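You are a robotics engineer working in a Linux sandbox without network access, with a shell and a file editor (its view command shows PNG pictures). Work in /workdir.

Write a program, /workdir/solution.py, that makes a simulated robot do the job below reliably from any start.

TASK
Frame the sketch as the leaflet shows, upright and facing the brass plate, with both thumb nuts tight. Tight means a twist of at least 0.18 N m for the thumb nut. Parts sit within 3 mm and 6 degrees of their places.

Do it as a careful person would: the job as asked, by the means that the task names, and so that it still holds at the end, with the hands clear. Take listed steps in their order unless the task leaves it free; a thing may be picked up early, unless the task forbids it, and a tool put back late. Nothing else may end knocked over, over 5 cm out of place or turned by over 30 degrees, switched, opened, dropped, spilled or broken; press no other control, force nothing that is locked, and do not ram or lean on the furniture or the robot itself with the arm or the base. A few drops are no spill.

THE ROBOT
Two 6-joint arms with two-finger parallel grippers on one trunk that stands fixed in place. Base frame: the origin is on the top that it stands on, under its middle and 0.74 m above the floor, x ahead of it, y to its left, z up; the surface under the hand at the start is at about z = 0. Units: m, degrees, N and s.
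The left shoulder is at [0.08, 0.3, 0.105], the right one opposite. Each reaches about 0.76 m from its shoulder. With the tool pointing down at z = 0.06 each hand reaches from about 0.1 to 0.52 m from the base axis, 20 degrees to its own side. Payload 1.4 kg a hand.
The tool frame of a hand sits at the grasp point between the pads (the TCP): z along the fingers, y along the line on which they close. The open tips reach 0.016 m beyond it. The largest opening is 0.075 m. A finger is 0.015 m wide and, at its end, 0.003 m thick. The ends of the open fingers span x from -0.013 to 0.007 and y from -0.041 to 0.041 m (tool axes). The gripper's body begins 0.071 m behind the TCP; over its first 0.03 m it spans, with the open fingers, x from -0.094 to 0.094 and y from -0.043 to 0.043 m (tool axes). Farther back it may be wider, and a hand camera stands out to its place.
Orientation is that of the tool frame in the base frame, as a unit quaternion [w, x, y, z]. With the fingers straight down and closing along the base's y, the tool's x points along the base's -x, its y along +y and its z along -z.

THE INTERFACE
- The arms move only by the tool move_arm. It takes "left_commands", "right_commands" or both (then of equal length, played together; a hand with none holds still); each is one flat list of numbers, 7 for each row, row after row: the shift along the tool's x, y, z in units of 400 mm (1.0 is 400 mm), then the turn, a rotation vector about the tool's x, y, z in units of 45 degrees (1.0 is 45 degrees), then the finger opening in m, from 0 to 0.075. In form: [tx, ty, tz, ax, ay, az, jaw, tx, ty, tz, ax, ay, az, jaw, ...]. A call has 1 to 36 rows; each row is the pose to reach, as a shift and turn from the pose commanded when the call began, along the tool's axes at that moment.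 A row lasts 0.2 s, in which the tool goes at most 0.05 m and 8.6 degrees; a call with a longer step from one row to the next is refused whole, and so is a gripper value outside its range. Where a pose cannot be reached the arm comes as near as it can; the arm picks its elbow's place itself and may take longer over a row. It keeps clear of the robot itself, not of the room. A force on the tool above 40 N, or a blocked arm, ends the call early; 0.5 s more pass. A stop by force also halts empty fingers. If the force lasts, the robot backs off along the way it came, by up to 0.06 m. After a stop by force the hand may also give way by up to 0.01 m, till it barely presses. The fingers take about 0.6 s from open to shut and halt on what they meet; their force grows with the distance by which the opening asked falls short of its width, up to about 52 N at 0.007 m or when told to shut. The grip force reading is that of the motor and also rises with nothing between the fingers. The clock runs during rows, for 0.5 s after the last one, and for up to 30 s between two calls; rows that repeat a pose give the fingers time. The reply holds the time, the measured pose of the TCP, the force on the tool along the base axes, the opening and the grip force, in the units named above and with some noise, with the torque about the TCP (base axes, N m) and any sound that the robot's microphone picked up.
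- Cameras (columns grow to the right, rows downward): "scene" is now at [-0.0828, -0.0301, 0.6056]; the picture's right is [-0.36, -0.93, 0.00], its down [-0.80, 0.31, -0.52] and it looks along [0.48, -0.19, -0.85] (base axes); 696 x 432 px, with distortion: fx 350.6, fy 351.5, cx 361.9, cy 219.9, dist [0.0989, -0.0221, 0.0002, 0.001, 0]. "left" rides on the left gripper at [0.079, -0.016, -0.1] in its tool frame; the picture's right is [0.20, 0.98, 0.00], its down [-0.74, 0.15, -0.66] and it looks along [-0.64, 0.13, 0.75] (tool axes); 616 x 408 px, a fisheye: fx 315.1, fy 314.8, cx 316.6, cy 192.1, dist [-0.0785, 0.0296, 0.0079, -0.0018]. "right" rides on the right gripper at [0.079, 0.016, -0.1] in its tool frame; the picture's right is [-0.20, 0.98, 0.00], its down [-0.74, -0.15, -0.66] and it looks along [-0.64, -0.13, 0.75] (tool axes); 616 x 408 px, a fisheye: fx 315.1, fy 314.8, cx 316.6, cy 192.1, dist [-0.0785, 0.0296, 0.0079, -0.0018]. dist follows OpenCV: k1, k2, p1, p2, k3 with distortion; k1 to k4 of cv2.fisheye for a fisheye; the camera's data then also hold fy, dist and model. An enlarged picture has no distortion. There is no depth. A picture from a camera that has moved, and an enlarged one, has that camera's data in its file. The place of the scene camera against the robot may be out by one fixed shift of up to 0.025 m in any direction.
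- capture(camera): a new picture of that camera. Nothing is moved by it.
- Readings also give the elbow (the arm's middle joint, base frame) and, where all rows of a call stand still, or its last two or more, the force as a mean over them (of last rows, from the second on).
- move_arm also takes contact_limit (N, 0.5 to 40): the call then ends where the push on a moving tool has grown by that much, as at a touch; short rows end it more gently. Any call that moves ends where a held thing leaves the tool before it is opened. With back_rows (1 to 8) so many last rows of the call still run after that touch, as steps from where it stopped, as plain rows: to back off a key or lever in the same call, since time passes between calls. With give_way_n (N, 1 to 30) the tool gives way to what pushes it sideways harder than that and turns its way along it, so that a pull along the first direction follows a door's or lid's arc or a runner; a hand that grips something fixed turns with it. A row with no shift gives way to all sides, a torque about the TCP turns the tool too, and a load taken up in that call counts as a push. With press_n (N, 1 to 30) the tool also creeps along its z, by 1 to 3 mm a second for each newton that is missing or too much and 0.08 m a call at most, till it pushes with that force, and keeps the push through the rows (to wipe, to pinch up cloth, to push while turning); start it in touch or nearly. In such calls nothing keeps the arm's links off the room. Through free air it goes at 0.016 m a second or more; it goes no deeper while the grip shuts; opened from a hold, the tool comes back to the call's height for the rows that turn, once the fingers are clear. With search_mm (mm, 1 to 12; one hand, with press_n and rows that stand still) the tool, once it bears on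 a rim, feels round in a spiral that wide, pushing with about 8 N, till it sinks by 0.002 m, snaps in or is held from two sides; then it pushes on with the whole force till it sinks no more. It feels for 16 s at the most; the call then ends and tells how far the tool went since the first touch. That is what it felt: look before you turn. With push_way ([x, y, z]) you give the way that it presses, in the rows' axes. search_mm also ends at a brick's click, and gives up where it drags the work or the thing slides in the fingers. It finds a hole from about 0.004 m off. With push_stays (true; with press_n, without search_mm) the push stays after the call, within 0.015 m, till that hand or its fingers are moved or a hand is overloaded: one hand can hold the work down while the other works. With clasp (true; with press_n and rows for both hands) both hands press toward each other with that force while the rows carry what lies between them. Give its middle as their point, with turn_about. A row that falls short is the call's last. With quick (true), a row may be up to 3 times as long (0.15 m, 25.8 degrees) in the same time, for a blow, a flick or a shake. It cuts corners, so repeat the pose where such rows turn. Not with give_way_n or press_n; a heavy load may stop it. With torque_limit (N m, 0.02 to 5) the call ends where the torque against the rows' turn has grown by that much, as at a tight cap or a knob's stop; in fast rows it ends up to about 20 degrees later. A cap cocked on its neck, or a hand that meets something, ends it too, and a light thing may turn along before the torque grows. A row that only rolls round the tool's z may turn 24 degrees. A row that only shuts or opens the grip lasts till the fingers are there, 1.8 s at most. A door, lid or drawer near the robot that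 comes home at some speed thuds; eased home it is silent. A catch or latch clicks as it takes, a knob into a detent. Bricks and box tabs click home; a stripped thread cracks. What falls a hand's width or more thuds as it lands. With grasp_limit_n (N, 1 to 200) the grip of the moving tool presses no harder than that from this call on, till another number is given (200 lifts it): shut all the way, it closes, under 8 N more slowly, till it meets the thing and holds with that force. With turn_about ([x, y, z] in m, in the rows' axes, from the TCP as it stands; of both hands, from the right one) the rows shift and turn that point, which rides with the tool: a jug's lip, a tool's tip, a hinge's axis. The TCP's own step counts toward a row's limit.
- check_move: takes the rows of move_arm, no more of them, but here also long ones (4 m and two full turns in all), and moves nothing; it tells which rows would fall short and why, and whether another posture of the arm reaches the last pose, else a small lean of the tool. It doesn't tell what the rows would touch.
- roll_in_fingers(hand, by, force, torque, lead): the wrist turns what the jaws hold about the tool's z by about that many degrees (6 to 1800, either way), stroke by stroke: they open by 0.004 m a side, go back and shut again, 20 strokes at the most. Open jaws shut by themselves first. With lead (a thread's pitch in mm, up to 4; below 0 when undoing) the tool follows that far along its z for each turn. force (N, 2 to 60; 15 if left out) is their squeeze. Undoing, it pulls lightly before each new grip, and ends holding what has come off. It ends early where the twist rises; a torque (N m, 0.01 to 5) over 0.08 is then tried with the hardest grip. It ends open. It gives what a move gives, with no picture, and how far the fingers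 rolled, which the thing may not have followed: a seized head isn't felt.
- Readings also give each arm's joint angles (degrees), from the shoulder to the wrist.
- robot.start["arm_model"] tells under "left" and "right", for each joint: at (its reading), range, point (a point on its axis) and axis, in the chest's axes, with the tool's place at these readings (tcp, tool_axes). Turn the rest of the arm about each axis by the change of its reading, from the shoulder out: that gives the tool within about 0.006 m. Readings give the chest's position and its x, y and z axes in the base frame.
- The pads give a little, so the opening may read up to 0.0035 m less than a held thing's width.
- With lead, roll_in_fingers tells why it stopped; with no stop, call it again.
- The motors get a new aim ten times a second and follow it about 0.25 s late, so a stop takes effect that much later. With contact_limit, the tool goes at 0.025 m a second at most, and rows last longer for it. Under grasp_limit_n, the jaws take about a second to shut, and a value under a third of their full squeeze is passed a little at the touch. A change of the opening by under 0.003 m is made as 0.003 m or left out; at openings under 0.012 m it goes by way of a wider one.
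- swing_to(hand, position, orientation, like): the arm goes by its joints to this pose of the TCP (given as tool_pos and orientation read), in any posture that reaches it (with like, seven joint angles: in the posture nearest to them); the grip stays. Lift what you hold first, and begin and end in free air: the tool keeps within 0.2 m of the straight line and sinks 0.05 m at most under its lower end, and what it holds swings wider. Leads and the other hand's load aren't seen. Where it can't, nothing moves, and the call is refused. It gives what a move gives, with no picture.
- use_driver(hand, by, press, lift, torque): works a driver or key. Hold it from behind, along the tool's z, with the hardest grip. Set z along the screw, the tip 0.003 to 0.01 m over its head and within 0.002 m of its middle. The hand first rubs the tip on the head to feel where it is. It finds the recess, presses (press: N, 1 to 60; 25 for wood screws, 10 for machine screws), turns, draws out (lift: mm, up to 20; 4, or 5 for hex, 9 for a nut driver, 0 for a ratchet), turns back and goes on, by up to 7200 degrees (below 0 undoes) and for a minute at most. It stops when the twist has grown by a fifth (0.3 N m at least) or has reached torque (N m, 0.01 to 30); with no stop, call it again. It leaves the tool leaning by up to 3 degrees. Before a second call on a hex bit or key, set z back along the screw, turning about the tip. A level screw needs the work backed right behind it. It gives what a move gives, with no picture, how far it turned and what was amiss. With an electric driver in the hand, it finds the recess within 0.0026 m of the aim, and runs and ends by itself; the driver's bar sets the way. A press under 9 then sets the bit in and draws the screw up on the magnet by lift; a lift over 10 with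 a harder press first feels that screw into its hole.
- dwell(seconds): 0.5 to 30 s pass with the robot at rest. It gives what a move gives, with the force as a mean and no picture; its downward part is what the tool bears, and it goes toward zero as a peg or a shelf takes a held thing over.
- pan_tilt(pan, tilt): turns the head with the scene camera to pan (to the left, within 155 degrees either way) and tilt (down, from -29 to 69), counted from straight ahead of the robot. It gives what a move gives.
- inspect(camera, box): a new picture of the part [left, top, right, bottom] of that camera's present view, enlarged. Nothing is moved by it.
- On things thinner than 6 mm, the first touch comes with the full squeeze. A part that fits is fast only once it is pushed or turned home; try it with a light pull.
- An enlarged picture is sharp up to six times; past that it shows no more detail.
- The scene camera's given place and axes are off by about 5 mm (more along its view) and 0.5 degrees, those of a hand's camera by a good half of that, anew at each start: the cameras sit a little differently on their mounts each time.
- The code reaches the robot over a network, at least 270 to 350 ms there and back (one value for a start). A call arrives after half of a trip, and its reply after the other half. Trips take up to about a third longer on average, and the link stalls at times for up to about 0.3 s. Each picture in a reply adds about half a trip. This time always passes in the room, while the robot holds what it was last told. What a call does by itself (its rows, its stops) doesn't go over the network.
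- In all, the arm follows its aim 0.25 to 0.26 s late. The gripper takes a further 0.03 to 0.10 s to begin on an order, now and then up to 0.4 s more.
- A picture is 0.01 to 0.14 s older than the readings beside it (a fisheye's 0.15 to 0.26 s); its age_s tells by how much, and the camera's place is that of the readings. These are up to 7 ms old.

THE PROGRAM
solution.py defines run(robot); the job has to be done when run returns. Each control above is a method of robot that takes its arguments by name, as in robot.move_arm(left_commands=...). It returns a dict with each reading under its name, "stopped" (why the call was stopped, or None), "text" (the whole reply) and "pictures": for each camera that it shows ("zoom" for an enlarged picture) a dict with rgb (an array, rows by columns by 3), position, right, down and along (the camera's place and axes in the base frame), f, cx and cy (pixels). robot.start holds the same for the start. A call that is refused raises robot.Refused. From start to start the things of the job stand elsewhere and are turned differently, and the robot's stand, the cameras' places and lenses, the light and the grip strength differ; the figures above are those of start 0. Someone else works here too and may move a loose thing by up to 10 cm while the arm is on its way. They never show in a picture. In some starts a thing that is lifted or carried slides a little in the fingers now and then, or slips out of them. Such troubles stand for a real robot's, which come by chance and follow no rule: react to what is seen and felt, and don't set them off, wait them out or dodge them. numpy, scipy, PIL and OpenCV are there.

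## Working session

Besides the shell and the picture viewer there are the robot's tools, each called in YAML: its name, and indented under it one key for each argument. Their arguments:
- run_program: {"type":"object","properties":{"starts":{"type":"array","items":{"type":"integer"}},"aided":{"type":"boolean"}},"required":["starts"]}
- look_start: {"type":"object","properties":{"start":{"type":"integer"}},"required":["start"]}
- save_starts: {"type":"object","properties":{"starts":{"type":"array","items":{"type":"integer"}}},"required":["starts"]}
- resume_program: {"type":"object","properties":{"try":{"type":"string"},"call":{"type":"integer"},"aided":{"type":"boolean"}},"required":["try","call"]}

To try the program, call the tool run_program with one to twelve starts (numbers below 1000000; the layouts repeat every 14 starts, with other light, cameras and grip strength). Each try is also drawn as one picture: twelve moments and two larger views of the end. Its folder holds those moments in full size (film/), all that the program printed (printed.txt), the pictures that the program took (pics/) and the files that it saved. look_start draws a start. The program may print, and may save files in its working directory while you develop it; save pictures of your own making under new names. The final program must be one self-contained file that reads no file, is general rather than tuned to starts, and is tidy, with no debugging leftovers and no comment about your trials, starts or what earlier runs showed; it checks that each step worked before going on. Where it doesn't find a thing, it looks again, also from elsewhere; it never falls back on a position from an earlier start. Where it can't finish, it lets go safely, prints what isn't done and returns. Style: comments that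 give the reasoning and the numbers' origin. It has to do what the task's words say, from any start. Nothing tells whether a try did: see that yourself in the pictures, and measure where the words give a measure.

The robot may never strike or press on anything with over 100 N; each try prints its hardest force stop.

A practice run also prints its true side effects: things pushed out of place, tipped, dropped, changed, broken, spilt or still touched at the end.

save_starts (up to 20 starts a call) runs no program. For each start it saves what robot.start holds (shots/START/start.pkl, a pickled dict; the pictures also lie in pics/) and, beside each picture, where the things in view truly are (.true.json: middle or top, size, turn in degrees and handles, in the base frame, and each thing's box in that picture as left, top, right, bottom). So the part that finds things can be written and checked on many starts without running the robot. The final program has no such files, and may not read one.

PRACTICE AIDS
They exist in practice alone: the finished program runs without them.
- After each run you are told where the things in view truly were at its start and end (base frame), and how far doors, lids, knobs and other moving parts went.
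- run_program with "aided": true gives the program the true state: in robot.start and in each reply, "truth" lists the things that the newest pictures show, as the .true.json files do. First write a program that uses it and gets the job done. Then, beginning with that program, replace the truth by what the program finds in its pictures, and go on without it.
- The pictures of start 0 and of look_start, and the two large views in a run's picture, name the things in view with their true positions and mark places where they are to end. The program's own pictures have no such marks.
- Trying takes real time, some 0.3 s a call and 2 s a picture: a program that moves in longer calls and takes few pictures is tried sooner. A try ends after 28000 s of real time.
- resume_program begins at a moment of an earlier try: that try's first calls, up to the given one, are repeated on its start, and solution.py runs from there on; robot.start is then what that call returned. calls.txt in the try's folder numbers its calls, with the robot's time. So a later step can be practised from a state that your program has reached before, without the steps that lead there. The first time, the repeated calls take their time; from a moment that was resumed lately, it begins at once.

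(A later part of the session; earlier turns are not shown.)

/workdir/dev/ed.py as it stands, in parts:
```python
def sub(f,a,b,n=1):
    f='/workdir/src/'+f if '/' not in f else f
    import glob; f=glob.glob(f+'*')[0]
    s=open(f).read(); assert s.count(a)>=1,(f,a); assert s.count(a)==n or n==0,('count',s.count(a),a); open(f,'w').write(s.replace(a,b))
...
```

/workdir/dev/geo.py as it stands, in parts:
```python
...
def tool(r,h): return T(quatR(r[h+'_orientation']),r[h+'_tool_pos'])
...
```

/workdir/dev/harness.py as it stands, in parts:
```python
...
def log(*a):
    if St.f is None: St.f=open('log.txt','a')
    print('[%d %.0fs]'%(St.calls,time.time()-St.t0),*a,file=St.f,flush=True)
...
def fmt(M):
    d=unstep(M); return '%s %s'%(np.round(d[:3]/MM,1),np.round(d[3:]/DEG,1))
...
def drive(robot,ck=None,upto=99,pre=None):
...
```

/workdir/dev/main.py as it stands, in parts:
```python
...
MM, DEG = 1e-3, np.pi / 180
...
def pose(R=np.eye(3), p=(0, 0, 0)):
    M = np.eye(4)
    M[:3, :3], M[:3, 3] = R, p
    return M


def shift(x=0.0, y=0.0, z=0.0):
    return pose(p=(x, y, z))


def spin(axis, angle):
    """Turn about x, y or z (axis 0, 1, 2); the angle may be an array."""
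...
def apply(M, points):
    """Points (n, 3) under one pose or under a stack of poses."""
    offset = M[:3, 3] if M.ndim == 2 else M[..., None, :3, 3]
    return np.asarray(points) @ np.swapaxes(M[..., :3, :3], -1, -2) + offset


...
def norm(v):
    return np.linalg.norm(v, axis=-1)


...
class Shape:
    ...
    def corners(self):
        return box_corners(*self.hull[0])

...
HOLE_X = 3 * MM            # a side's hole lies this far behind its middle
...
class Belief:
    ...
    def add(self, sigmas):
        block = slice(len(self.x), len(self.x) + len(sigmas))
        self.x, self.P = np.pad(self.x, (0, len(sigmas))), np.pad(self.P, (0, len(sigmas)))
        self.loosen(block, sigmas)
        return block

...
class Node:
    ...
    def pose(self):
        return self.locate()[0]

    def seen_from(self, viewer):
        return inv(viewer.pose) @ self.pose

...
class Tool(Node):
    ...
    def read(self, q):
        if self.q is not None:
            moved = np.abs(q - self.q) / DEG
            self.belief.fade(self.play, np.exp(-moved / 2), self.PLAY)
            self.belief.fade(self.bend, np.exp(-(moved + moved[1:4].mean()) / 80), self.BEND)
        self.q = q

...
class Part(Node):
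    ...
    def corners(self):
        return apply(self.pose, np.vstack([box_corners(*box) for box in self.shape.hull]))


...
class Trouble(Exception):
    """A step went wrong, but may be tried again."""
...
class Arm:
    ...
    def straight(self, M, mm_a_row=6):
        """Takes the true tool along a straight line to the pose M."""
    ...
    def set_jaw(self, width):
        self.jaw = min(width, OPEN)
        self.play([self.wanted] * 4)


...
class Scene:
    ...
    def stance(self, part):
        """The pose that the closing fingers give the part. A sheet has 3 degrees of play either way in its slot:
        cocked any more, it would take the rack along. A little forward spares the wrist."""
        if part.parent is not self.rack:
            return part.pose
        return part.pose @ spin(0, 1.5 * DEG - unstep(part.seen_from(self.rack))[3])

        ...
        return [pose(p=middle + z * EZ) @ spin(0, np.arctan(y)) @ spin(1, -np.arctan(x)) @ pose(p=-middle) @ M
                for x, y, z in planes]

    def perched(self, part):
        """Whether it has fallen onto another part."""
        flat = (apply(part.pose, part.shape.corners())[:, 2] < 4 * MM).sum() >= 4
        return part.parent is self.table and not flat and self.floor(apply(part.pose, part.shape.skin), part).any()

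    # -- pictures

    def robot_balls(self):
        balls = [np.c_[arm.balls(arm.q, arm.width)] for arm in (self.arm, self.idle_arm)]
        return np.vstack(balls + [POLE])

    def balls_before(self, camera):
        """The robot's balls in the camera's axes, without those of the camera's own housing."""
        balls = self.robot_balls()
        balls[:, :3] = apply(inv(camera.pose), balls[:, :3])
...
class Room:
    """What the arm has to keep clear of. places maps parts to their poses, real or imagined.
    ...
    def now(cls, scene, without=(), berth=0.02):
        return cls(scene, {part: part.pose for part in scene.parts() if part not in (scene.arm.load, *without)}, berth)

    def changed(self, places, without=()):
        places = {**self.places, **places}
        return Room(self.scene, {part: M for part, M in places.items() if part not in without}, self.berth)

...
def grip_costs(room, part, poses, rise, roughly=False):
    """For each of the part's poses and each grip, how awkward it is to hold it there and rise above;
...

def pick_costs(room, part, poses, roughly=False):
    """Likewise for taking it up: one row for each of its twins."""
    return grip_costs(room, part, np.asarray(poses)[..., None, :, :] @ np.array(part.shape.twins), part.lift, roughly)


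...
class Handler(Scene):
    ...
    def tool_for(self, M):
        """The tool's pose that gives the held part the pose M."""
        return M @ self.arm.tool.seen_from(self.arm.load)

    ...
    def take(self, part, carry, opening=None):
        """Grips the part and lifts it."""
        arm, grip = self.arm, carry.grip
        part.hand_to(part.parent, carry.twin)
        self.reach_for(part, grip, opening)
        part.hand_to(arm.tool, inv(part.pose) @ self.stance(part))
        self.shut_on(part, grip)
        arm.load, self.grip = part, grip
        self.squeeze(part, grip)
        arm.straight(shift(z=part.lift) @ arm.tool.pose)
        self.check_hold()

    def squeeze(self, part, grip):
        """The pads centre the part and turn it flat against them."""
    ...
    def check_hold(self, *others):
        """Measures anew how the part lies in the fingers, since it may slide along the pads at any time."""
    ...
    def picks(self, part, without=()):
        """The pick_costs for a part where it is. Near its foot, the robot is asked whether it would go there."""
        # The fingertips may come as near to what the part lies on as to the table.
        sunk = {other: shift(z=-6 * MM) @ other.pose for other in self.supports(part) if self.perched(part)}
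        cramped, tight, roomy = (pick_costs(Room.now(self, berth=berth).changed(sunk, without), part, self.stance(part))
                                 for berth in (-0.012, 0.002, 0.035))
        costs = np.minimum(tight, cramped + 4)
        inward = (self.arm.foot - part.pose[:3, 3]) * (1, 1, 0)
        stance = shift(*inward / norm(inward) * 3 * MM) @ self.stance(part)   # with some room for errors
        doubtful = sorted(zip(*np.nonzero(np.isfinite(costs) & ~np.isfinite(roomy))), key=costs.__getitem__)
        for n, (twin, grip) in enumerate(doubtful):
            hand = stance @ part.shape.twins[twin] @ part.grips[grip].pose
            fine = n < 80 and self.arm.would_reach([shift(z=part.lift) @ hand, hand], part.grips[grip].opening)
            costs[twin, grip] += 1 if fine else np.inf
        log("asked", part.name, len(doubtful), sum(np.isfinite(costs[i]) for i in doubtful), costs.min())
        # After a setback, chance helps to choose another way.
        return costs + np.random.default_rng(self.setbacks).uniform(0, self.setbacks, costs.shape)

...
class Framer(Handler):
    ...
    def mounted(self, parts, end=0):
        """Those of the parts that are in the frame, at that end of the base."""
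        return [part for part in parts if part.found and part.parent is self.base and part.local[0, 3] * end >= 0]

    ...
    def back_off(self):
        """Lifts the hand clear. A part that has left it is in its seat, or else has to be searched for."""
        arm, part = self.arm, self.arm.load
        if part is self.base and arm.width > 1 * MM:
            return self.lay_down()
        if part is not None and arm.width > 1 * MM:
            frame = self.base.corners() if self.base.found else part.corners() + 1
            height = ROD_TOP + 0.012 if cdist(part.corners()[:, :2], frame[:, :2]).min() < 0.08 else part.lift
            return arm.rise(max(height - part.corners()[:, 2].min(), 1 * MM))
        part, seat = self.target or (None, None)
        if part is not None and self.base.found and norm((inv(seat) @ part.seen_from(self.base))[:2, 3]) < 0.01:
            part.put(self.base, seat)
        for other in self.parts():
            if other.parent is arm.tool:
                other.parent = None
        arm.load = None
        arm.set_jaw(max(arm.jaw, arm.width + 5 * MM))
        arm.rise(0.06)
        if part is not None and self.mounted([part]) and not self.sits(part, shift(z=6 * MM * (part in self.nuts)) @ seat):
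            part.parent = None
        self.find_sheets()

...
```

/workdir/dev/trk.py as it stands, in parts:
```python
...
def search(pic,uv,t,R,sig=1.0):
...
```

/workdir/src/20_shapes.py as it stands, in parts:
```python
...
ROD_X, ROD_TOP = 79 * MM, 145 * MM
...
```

View /tmp/a.png

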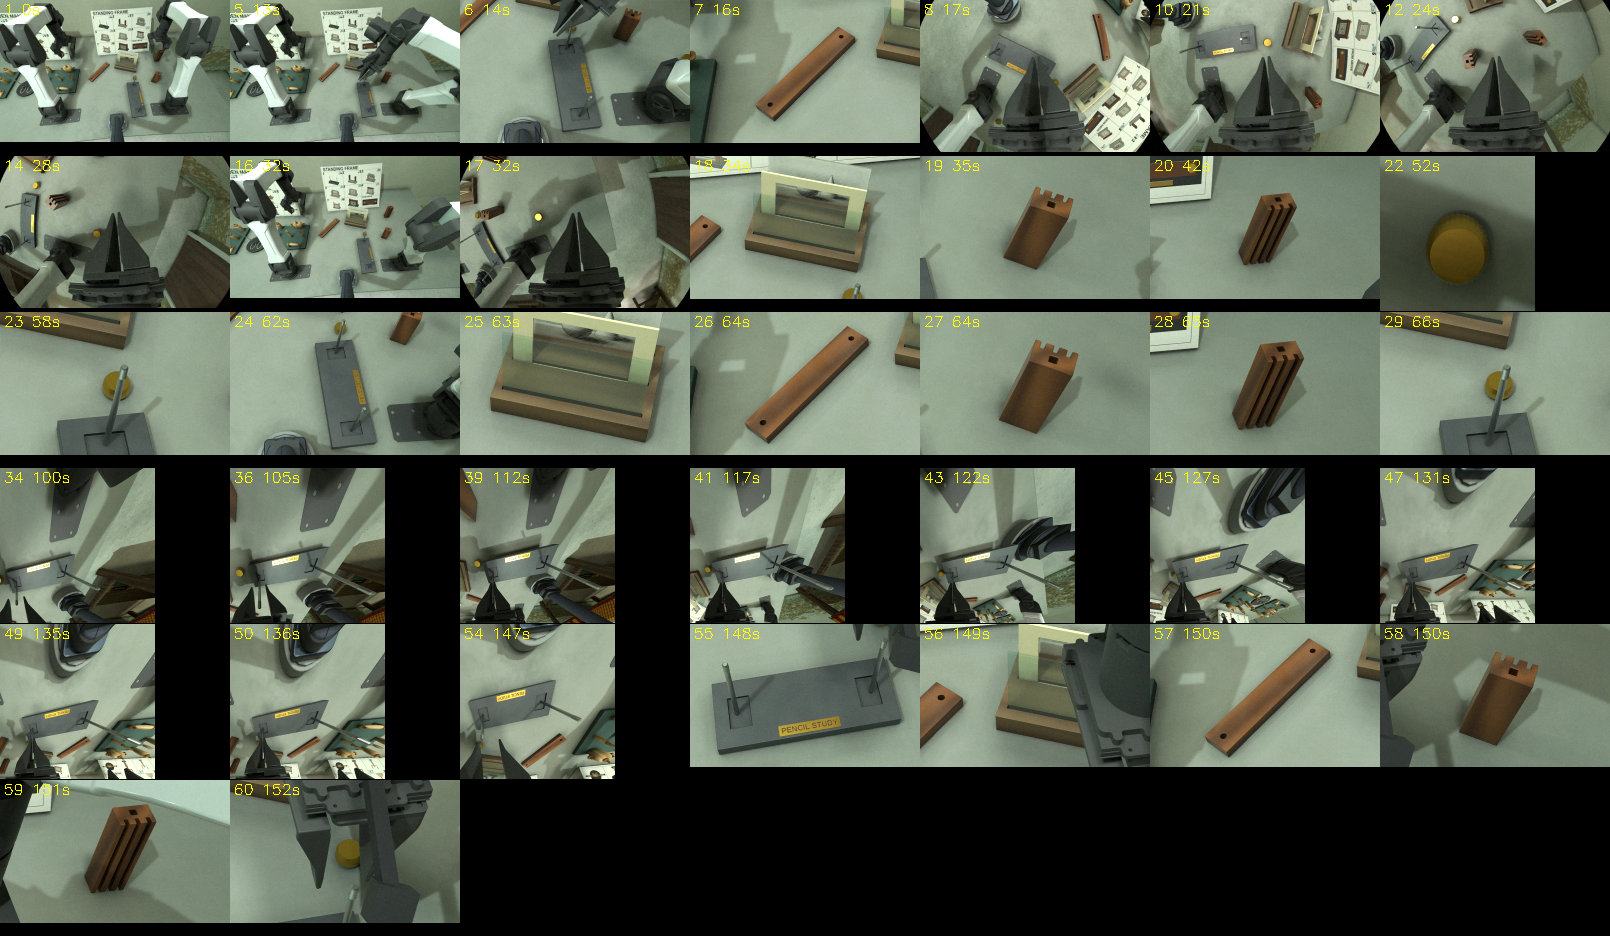

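```bash
cd /workdir && sed -n 120,151p runs/075_start315/calls.txt | awk '{printf "%s:%d:%s ", $1, $2, substr($4,1,4)}'; echo; dev/pv runs/075_start315 132 154 5 320; grep -n "POCKET_FLOOR\|BASE_TOP\|ROD_TOP\|SIDE_TOP\|HOLE_X" src/20_shapes.py | head
```

```text
120:200:move 121:202:move 122:202:insp 123:203:insp 124:204:insp 125:206:move 126:214:move 127:222:move 128:230:move 129:238:move 130:239:insp 131:240:insp 132:248:move 133:257:move 134:258:move 135:266:move 136:274:move 137:275:insp 138:276:insp 139:285:move 140:293:move 141:301:move 142:301:insp 143:303:insp 144:311:move 145:312:insp 146:313:insp 147:321:move 148:329:move 149:338:move 150:339:move 151:341:move 
10
99:ROD_X, ROD_TOP = 79 * MM, 145 * MM
100:BASE_TOP, POCKET_FLOOR, SIDE_TOP = 20 * MM, 16 * MM, 118 * MM
101:HOLE_X = 3 * MM            # a side's hole lies this far behind its middle
```

View /tmp/a.png

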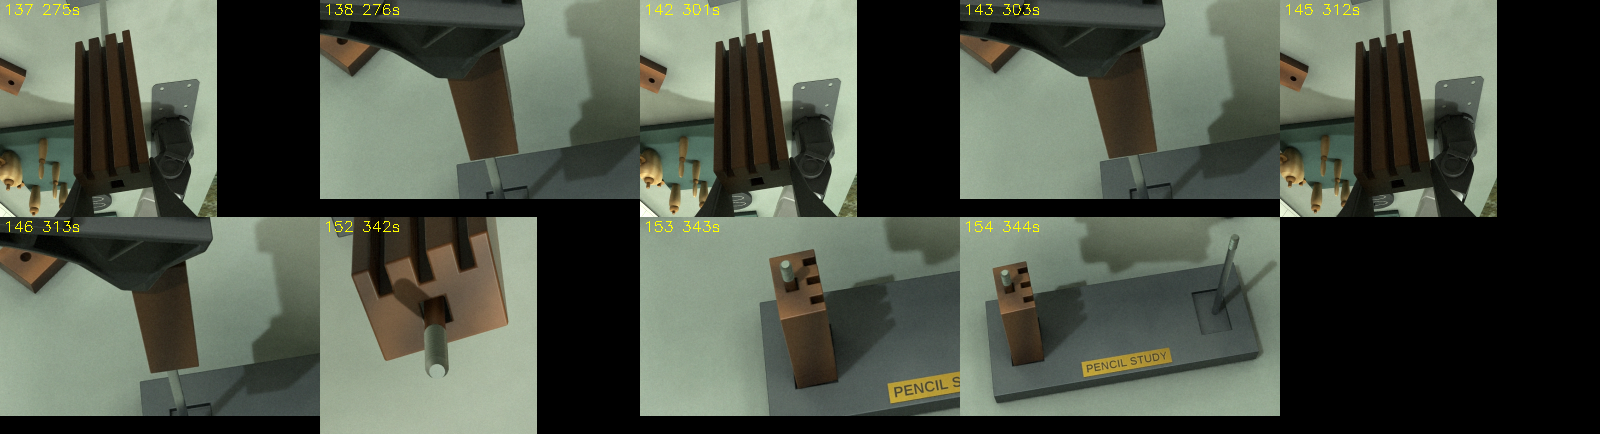

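```bash
cd /workdir && sed -n '/^class Node/,/^class Tool/p' src/30_belief.py | head -75; grep -n "^class Part" -A42 src/*.py | cut -d- -f3- | head -60; grep -n "def straight" -A22 src/50_arm.py; grep -n "def rise" -A10 src/50_arm.py; grep -n "def convinces" -A14 src/40_pictures.py; grep -n "def explained" -A6 src/40_pictures.py; grep -n "^def rail_shape" -A14 src/20_shapes.py; cat dev/ed.py dev/build.py
```

```text
class Node:
    """Something that rides on a parent node. The table is the node without a parent."""

    def __init__(self, belief, parent=None, local=np.eye(4), sigmas=np.zeros(6)):
        self.belief, self.parent, self.local = belief, parent, local
        self.block = belief.add(sigmas)

    def locate(self):
        if self.parent is None:
            return np.eye(4), np.zeros((6, len(self.belief.x)))
        M, J = self.parent.locate()
        M = M @ self.local @ step(self.belief.x[self.block])
        J[:, self.block] += adjoint(M)
        return M, J

    @property
    def pose(self):
        return self.locate()[0]

    def seen_from(self, viewer):
        return inv(viewer.pose) @ self.pose

    def doubt(self, viewer):
        """Covariance of the pose relative to the viewer, along the node's own axes."""
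        H = relation(self, viewer)[1]
        return H @ self.belief.P @ H.T

    def put(self, parent, local, sigmas=np.zeros(6)):
        """Starts anew from a guess."""
        self.parent, self.local = parent, local
        self.belief.fade(self.block, 0.0, sigmas)

    def hand_to(self, parent, twin=np.eye(4)):
        """Rides on that parent from now on, without moving. A twin gives a symmetric part other axes."""
        belief = self.belief
        M, H = relation(self, parent)
        self.parent, self.local, H = parent, M @ twin, adjoint(inv(twin)) @ H
        belief.x[self.block] = 0
        belief.P[self.block] = H @ belief.P
        belief.P[:, self.block] = belief.P @ H.T

    def loosen(self, sigmas, axes=np.eye(4)):
        """It may have moved by that much, along axes that are given in its own."""
        root = adjoint(axes) * sigmas
        self.belief.P[self.block, self.block] += root @ root.T


class Tool(Node):
src/30_belief.py:144:class Part(Node):
    """lift is the fingers' last stretch down to it, and its first way up."""

    def __init__(self, belief, name, shape, grips=(), lift=0.04, mass=0.04):
        super().__init__(belief)
        self.name, self.shape, self.grips, self.lift, self.mass = name, shape, grips, lift, mass
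        self.turns = 0.0   # of a nut on its rod

    @property
    def found(self):
        return self.parent is not None and (not isinstance(self.parent, Part) or self.parent.found)

    @property
    def heavy(self):
        return self.mass > 0.2

    def rest(self, M):
        """The pose M, moved over the table's origin."""
        return shift(*-apply(M, self.shape.middle)[:2]) @ M

    def slide(self, mm, degrees):
        """It may have moved that far over the table."""
        self.loosen(spread((mm, mm, 0.1), (0.05, 0.05, degrees)), pose(self.pose[:3, :3].T, self.shape.middle))

    def corners(self):
        return apply(self.pose, np.vstack([box_corners(*box) for box in self.shape.hull]))
203:    def straight(self, M, mm_a_row=6):
204-        """Takes the true tool along a straight line to the pose M."""
205-        move = unstep(inv(self.tool.pose) @ M)
206-        rows = int(max(norm(move[:3]) / (mm_a_row * MM), norm(move[3:]) / (mm_a_row * 0.5 * DEG))) + 2
207-        path = self.tool.readings_for(between(self.tool.pose, M, np.arange(1, rows + 1) / rows))
208-        if range_left(path).min() < -1.5 * DEG:
209-            raise Trouble("a straight move is out of reach")
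210-        self.follow(np.clip(path, Q_LOW, Q_HIGH))
211-
212-    def rock(self, q, rocked=True):
213-        """Friction would leave each joint up to a degree short. Rocking them about the goal, less and less,
214-        leaves about a tenth."""
215-        if abs(q - self.wanted).max() > 1.5 * DEG:
216-            self.glide(q)
217-        swings = np.convolve(np.repeat([1.5, -1.4, 1.3, -1.2, 1.1, -1, 0.9, -0.8, 0.7, -0.6, 0.5, 0], 3), [0.5, 0.5])[:36]
218-        self.play(q + np.outer(swings, np.maximum(self.friction(q) * (1.1, 0.8, 1.15, 1, 1.1, 1.3), 0.5 * DEG) * rocked))
219-
220-    def settle(self, q, joints=6):
221-        """Rocks the first so many joints to these readings. What they still miss is put down to the trim."""
222-        rocked = np.arange(6) < joints
223-        self.rock(q, rocked)
224-        miss = (q - self.q) * rocked
225-        self.trim = np.clip(self.trim + np.where(abs(miss) > 0.25 * DEG, 0.85, 0.4) * miss, -2.5 * DEG, 2.5 * DEG)
248:    def rise(self, height):
249-        """Straight up by that much, or as far as the joints allow."""
250-        path = self.tool.readings_for(np.array([shift(z=z) @ self.tool.pose for z in np.linspace(0, height, 10)[1:]]))
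251-        path = path[np.minimum.accumulate(range_left(path)) > min(range_left(self.q) - 1.5 * DEG, 0)]
252-        if len(path):
253-            with contextlib.suppress(FellShort):
254-                self.follow(np.clip(path, Q_LOW, Q_HIGH))
255-
256-    def set_jaw(self, width):
257-        self.jaw = min(width, OPEN)
258-        self.play([self.wanted] * 4)
243:    def convinces(self, hidden):
244-        """Long edges still fit a part that has moved along them, so the edges across each axis have to fit too."""
245-        across = self.votes[:, None] * (1 - self.samples[:, 3:6] ** 2)
246-        pinned = (across.sum(0) < 12) | (self.fits @ across > 0.2 * across.sum(0))
247-        return pinned.all() and self.quality + 0.5 * min(self.colour_share(hidden), 0.4) > 0.65 and self.surprise < 45
248-
249-    def refine(self, expected, doubt):
250-        """Gauss-Newton on the distances to the nearest edges, with the expected pose as a prior."""
251-        firmness = np.linalg.inv(doubt + 1e-12 * np.eye(6))
252-        edge = np.unique(self.samples[:, 12], return_inverse=True)[1]
253-        # Bevels and contact shadows put a whole edge off by about 0.15 mm, however many samples it has.
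254-        bias = 0.25 + 0.15 * MM * self.picture.data["f"] / norm(apply(self.M, self.points))
255-        for reach in (5, 4, 3, 2.5):
256-            uv, self.normal = self.picture.pixels(self.M, self.points), self.normals()
257-            offset, strength = self.picture.nearest_edges(uv, self.normal, reach)
271:    def explained(self, by_chance):
272-        """Pixels of edge found, less the share that a wrong pose would find too."""
273-        return ((self.fits - by_chance) * self.votes * self.lengths).sum()
274-
275-    def distances(self, M):
276-        return ((self.picture.pixels(M, self.points) - self.target) * self.normal).sum(1)
277-
144:def rail_shape():
145-    shape = Shape("wood")
146-    shape.block(184, 36, 14)
147-    shape.fill((-92, -18, 0), (92, 18, 14))
148-    shape.twins.append(spin(2, np.pi))
149-    for x in (-79, 79):
150-        shape.circle(x, 4, 14)
151-        shape.circle(x, 4, 0, -EZ)
152-    return shape
153-
154-
155-def rack_shape():
156-    shape = Shape("wood")
157-    shape.block(160, 110, 24)
158-    shape.fill((-80, -55, 0), (80, 55, 24))
def sub(f,a,b,n=1):
    f='/workdir/src/'+f if '/' not in f else f
    import glob; f=glob.glob(f+'*')[0]
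    s=open(f).read(); assert s.count(a)>=1,(f,a); assert s.count(a)==n or n==0,('count',s.count(a),a); open(f,'w').write(s.replace(a,b))
def cut(f,a,b,new):
    """replace from start of a up to (not incl.) b; b=None -> end"""
    import glob; f=glob.glob('/workdir/src/'+f+'*')[0]
    s=open(f).read(); i=s.index(a); k=len(s) if b is None else s.index(b,i+1); open(f,'w').write(s[:i]+new+s[k:])
import glob,sys,ast
code='\n\n'.join(open(f).read().rstrip('\n')+'\n' for f in sorted(glob.glob('/workdir/src/*.py')))
open('/workdir/dev/main.py','w').write(code)
def strip(code):
    drop=set()
    for n in ast.walk(ast.parse(code)):
        if isinstance(n,ast.Expr) and isinstance(n.value,ast.Call) and getattr(n.value.func,'id','')=='log':
            drop|=set(range(n.lineno,n.end_lineno+1))
    out=''.join(l for i,l in enumerate(code.splitlines(True),1) if i not in drop)
    assert 'fmt(' not in out
    compile(out,'solution','exec')
    return out
open('/workdir/dev/final.py','w').write(strip(code))
if 'final' in sys.argv: open('/workdir/solution.py','w').write(strip(code))
if 'wrap' in sys.argv: open('/workdir/solution.py','w').write(open('/workdir/dev/wrap.py').read())
```

```bash
cd /workdir && python - <<'EOF'
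import glob, collections, re
C=collections.Counter(); seen=set()
for f in sorted(glob.glob('runs/0[4-7]*_start*/log.txt')):
    L=open(f).read().split('\n')
    if not any('CHECKPOINT survey' in l for l in L[:400]): continue
    st=f.split('start')[1].split('/')[0]; step=None; last=''
    for i,l in enumerate(L):
        if ' STEP ' in l: step=l.split('STEP ')[1]
        m=re.search(r'\] +(settled|watched|before|dipped|lowered|pressed|width|on spot|plan|down|seated|turned)',l)
        if m: last=m.group(1)
        if 'TROUBLE' in l and 'left the tool' in l:
            C[(step,last)]+=1
for k,v in sorted(C.items(),key=lambda kv:str(kv[0])): print(k,v)
EOF
```

```text
('base', 'width') 5
('first side', 'lowered') 1
('first side', 'settled') 2
('first thumb nut', 'width') 5
('pane', 'width') 1
('second side', 'seated') 1
('second side', 'width') 1
('second thumb nut', 'dipped') 1
('second thumb nut', 'width') 5
('tightening it', 'turned') 4
('top rail', 'width') 8
```

```bash
cd /workdir && cat dev/wrap.py; grep -h cwd runs/0[56]*/log.txt | head -2; python - <<'EOF'
import sys; sys.path.insert(0,'dev')
from ed import *
sub('70','''def pick_costs(room, part, poses, roughly=False):
    """Likewise for taking it up: one row for each of its twins."""
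    return grip_costs(room, part, np.asarray(poses)[..., None, :, :] @ np.array(part.shape.twins), part.lift, roughly)
''','''def pick_costs(room, part, poses, roughly=False, lift=None):
    """Likewise for taking it up: one row for each of its twins."""
    poses = np.asarray(poses)[..., None, :, :] @ np.array(part.shape.twins)
    return grip_costs(room, part, poses, lift or part.lift, roughly)
''')
sub('60','''    # -- pictures
''','''    def lift_of(self, part):
        """How far it has to go straight up to be free. A side that has dropped onto a rod has to come off that;
        one that is only beside a rod has its middle at least 15 mm from it."""
        if part in self.sides and self.base.found:
            middle = apply(part.seen_from(self.base), part.shape.middle)
            if norm(abs(middle[:2]) - (ROD_X, 0)) < 10 * MM:
                return ABOVE_RODS - part.pose[2, 3]
        return part.lift

    # -- pictures
''')
sub('80','''        arm.straight(shift(z=part.lift) @ arm.tool.pose)
        self.check_hold()

    def squeeze''','''        arm.straight(shift(z=self.lift_of(part)) @ arm.tool.pose)
        self.check_hold()

    def squeeze''')
sub('80','''        cramped, tight, roomy = (pick_costs(Room.now(self, berth=berth).changed(sunk, without), part, self.stance(part))
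                                 for berth in (-0.012, 0.002, 0.035))
''','''        rooms = (Room.now(self, berth=berth).changed(sunk, without) for berth in (-0.012, 0.002, 0.035))
        cramped, tight, roomy = (pick_costs(room, part, self.stance(part), lift=self.lift_of(part)) for room in rooms)
''')
sub('90','height = ROD_TOP + 0.012 if','height = ABOVE_RODS if')
sub('20','''ROD_X, ROD_TOP = 79 * MM, 145 * MM
''','''ROD_X, ROD_TOP = 79 * MM, 145 * MM
ABOVE_RODS = ROD_TOP + 12 * MM   # with room for the arm's sag
''')
EOF
sed -n 94,106p src/20_shapes.py; grep -n "^def side_shape" -A22 src/20_shapes.py
```

```text
import sys; sys.path.insert(0,'/workdir/dev')
from harness import *
import resource
def run(robot):
    drive(robot); log('RSS',resource.getrusage(resource.RUSAGE_SELF).ru_maxrss//1024)
[0 443s] cwd /workdir/runs/059_start152
[0 0s] cwd /workdir/runs/060_start152
                outline[:, 5], outline[:, 12] = 1, -len(found)
                found.append(outline)
        return np.vstack(found)


ROD_X, ROD_TOP = 79 * MM, 145 * MM
ABOVE_RODS = ROD_TOP + 12 * MM   # with room for the arm's sag
BASE_TOP, POCKET_FLOOR, SIDE_TOP = 20 * MM, 16 * MM, 118 * MM
HOLE_X = 3 * MM            # a side's hole lies this far behind its middle
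GROOVE_PITCH = 11.2 * MM
SLOT_PITCH, SLOT_FLOOR = 40 * MM, 5 * MM
BRASS_PLATE = np.array([(-35, -37, 20), (35, -25, 21)]) * MM

125:def side_shape():
126-    """The three grooves are on the face toward -x."""
127-    shape = Shape("wood")
128-    outline = [(12, -18), (12, 18), (-12, 18)]
129-    for y in (11.2, 0, -11.2):
130-        outline += [(-12, y + 2.25), (-5, y + 2.25), (-5, y - 2.25), (-12, y - 2.25)]
131-    shape.prism(outline + [(-12, -18)], 0, 102)
132-    shape.set_size(24, 36, 102)
133-    shape.turn_symmetry = 1
134-    shape.twins.append(shift(z=102 * MM) @ spin(0, np.pi))
135-    lying = spin(1, 90 * DEG) @ shift(z=-51 * MM)
136-    shape.rests.append([shift(z=z * MM) @ spin(0, roll * DEG) @ lying for roll, z in ((90, 18), (0, 12), (180, 12))])
137-    shape.rectangle(-0.65, 6.65, -3.65, 3.65, 102)
138-    shape.rectangle(-0.65, 6.65, -3.65, 3.65, 0, -EZ)
139-    shape.fill((-5, -18, 0), (12, 18, 102))
140-    for y0, y1 in ((-18, -13.45), (-8.95, -2.25), (2.25, 8.95), (13.45, 18)):
141-        shape.fill((-12, y0, 0), (-4, y1, 102))
142-    return shape
143-
144-
145-def rail_shape():
146-    shape = Shape("wood")
147-    shape.block(184, 36, 14)
```

```bash
cd /workdir && python - <<'EOF'
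import sys; sys.path.insert(0,'dev')
from ed import *
sub('60','return ABOVE_RODS - part.pose[2, 3]','return ABOVE_RODS - part.corners()[:, 2].min()')
EOF
cp dev/wrap.py dev/wrap_plain.py
cat > dev/wrap.py <<'EOF'
import sys; sys.path.insert(0,'/workdir/dev')
from harness import *
# practice only: lets parts go above the frame, to rehearse the recovery
N=int(os.getcwd().split('start')[-1]); i=N%11
TWIST=[5,-8,15,-25,40,-5,8,-15,25,-40,60][i]
class D: done=set(); n={}; inside=False
def drop(j,why):
    a=j.arm; p=a.load; log('INJECT',why,p.name,fmt(p.seen_from(j.base)))
    a.set_jaw(a.width+6*MM); a.set_jaw(0); raise Trouble('injected drop')
_enter=Framer.enter; _watch=Framer.watch
def enter(j,*a,**k):
    p=j.arm.load; D.inside=True
    try: _enter(j,*a,**k)
    finally: D.inside=False
    if p in j.sides and 'twist' not in D.done:
        D.done.add('twist'); M=p.pose@shift(HOLE_X)@spin(2,TWIST*DEG)@shift(-HOLE_X)
        M=shift(z=-20*MM)@M
        j.arm.straight(j.tool_for(shift(z=-20*MM)@p.pose)); j.arm.straight(j.tool_for(M)); drop(j,'twist %d'%TWIST)
def watch(j,*t):
    _watch(j,*t); p=j.arm.load
    if not D.inside: return
    key=p.name if p not in j.sides else ('side2' if j.mounted(j.sides) else 'side1')
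    D.n[key]=D.n.get(key,0)+1
    k={'side2':2+i%2,'top rail':2+i%3,['sketch','mount','pane'][i%3]:(2+i%2 if i>=6 else 0)}.get(key,0)
    if D.n[key]==k: drop(j,'hover %d'%k)
Framer.enter=enter; Framer.watch=watch
def run(robot):
    drive(robot,upto=7)
EOF
python dev/build.py wrap; python dev/lint.py
```

```text
(no output)
```

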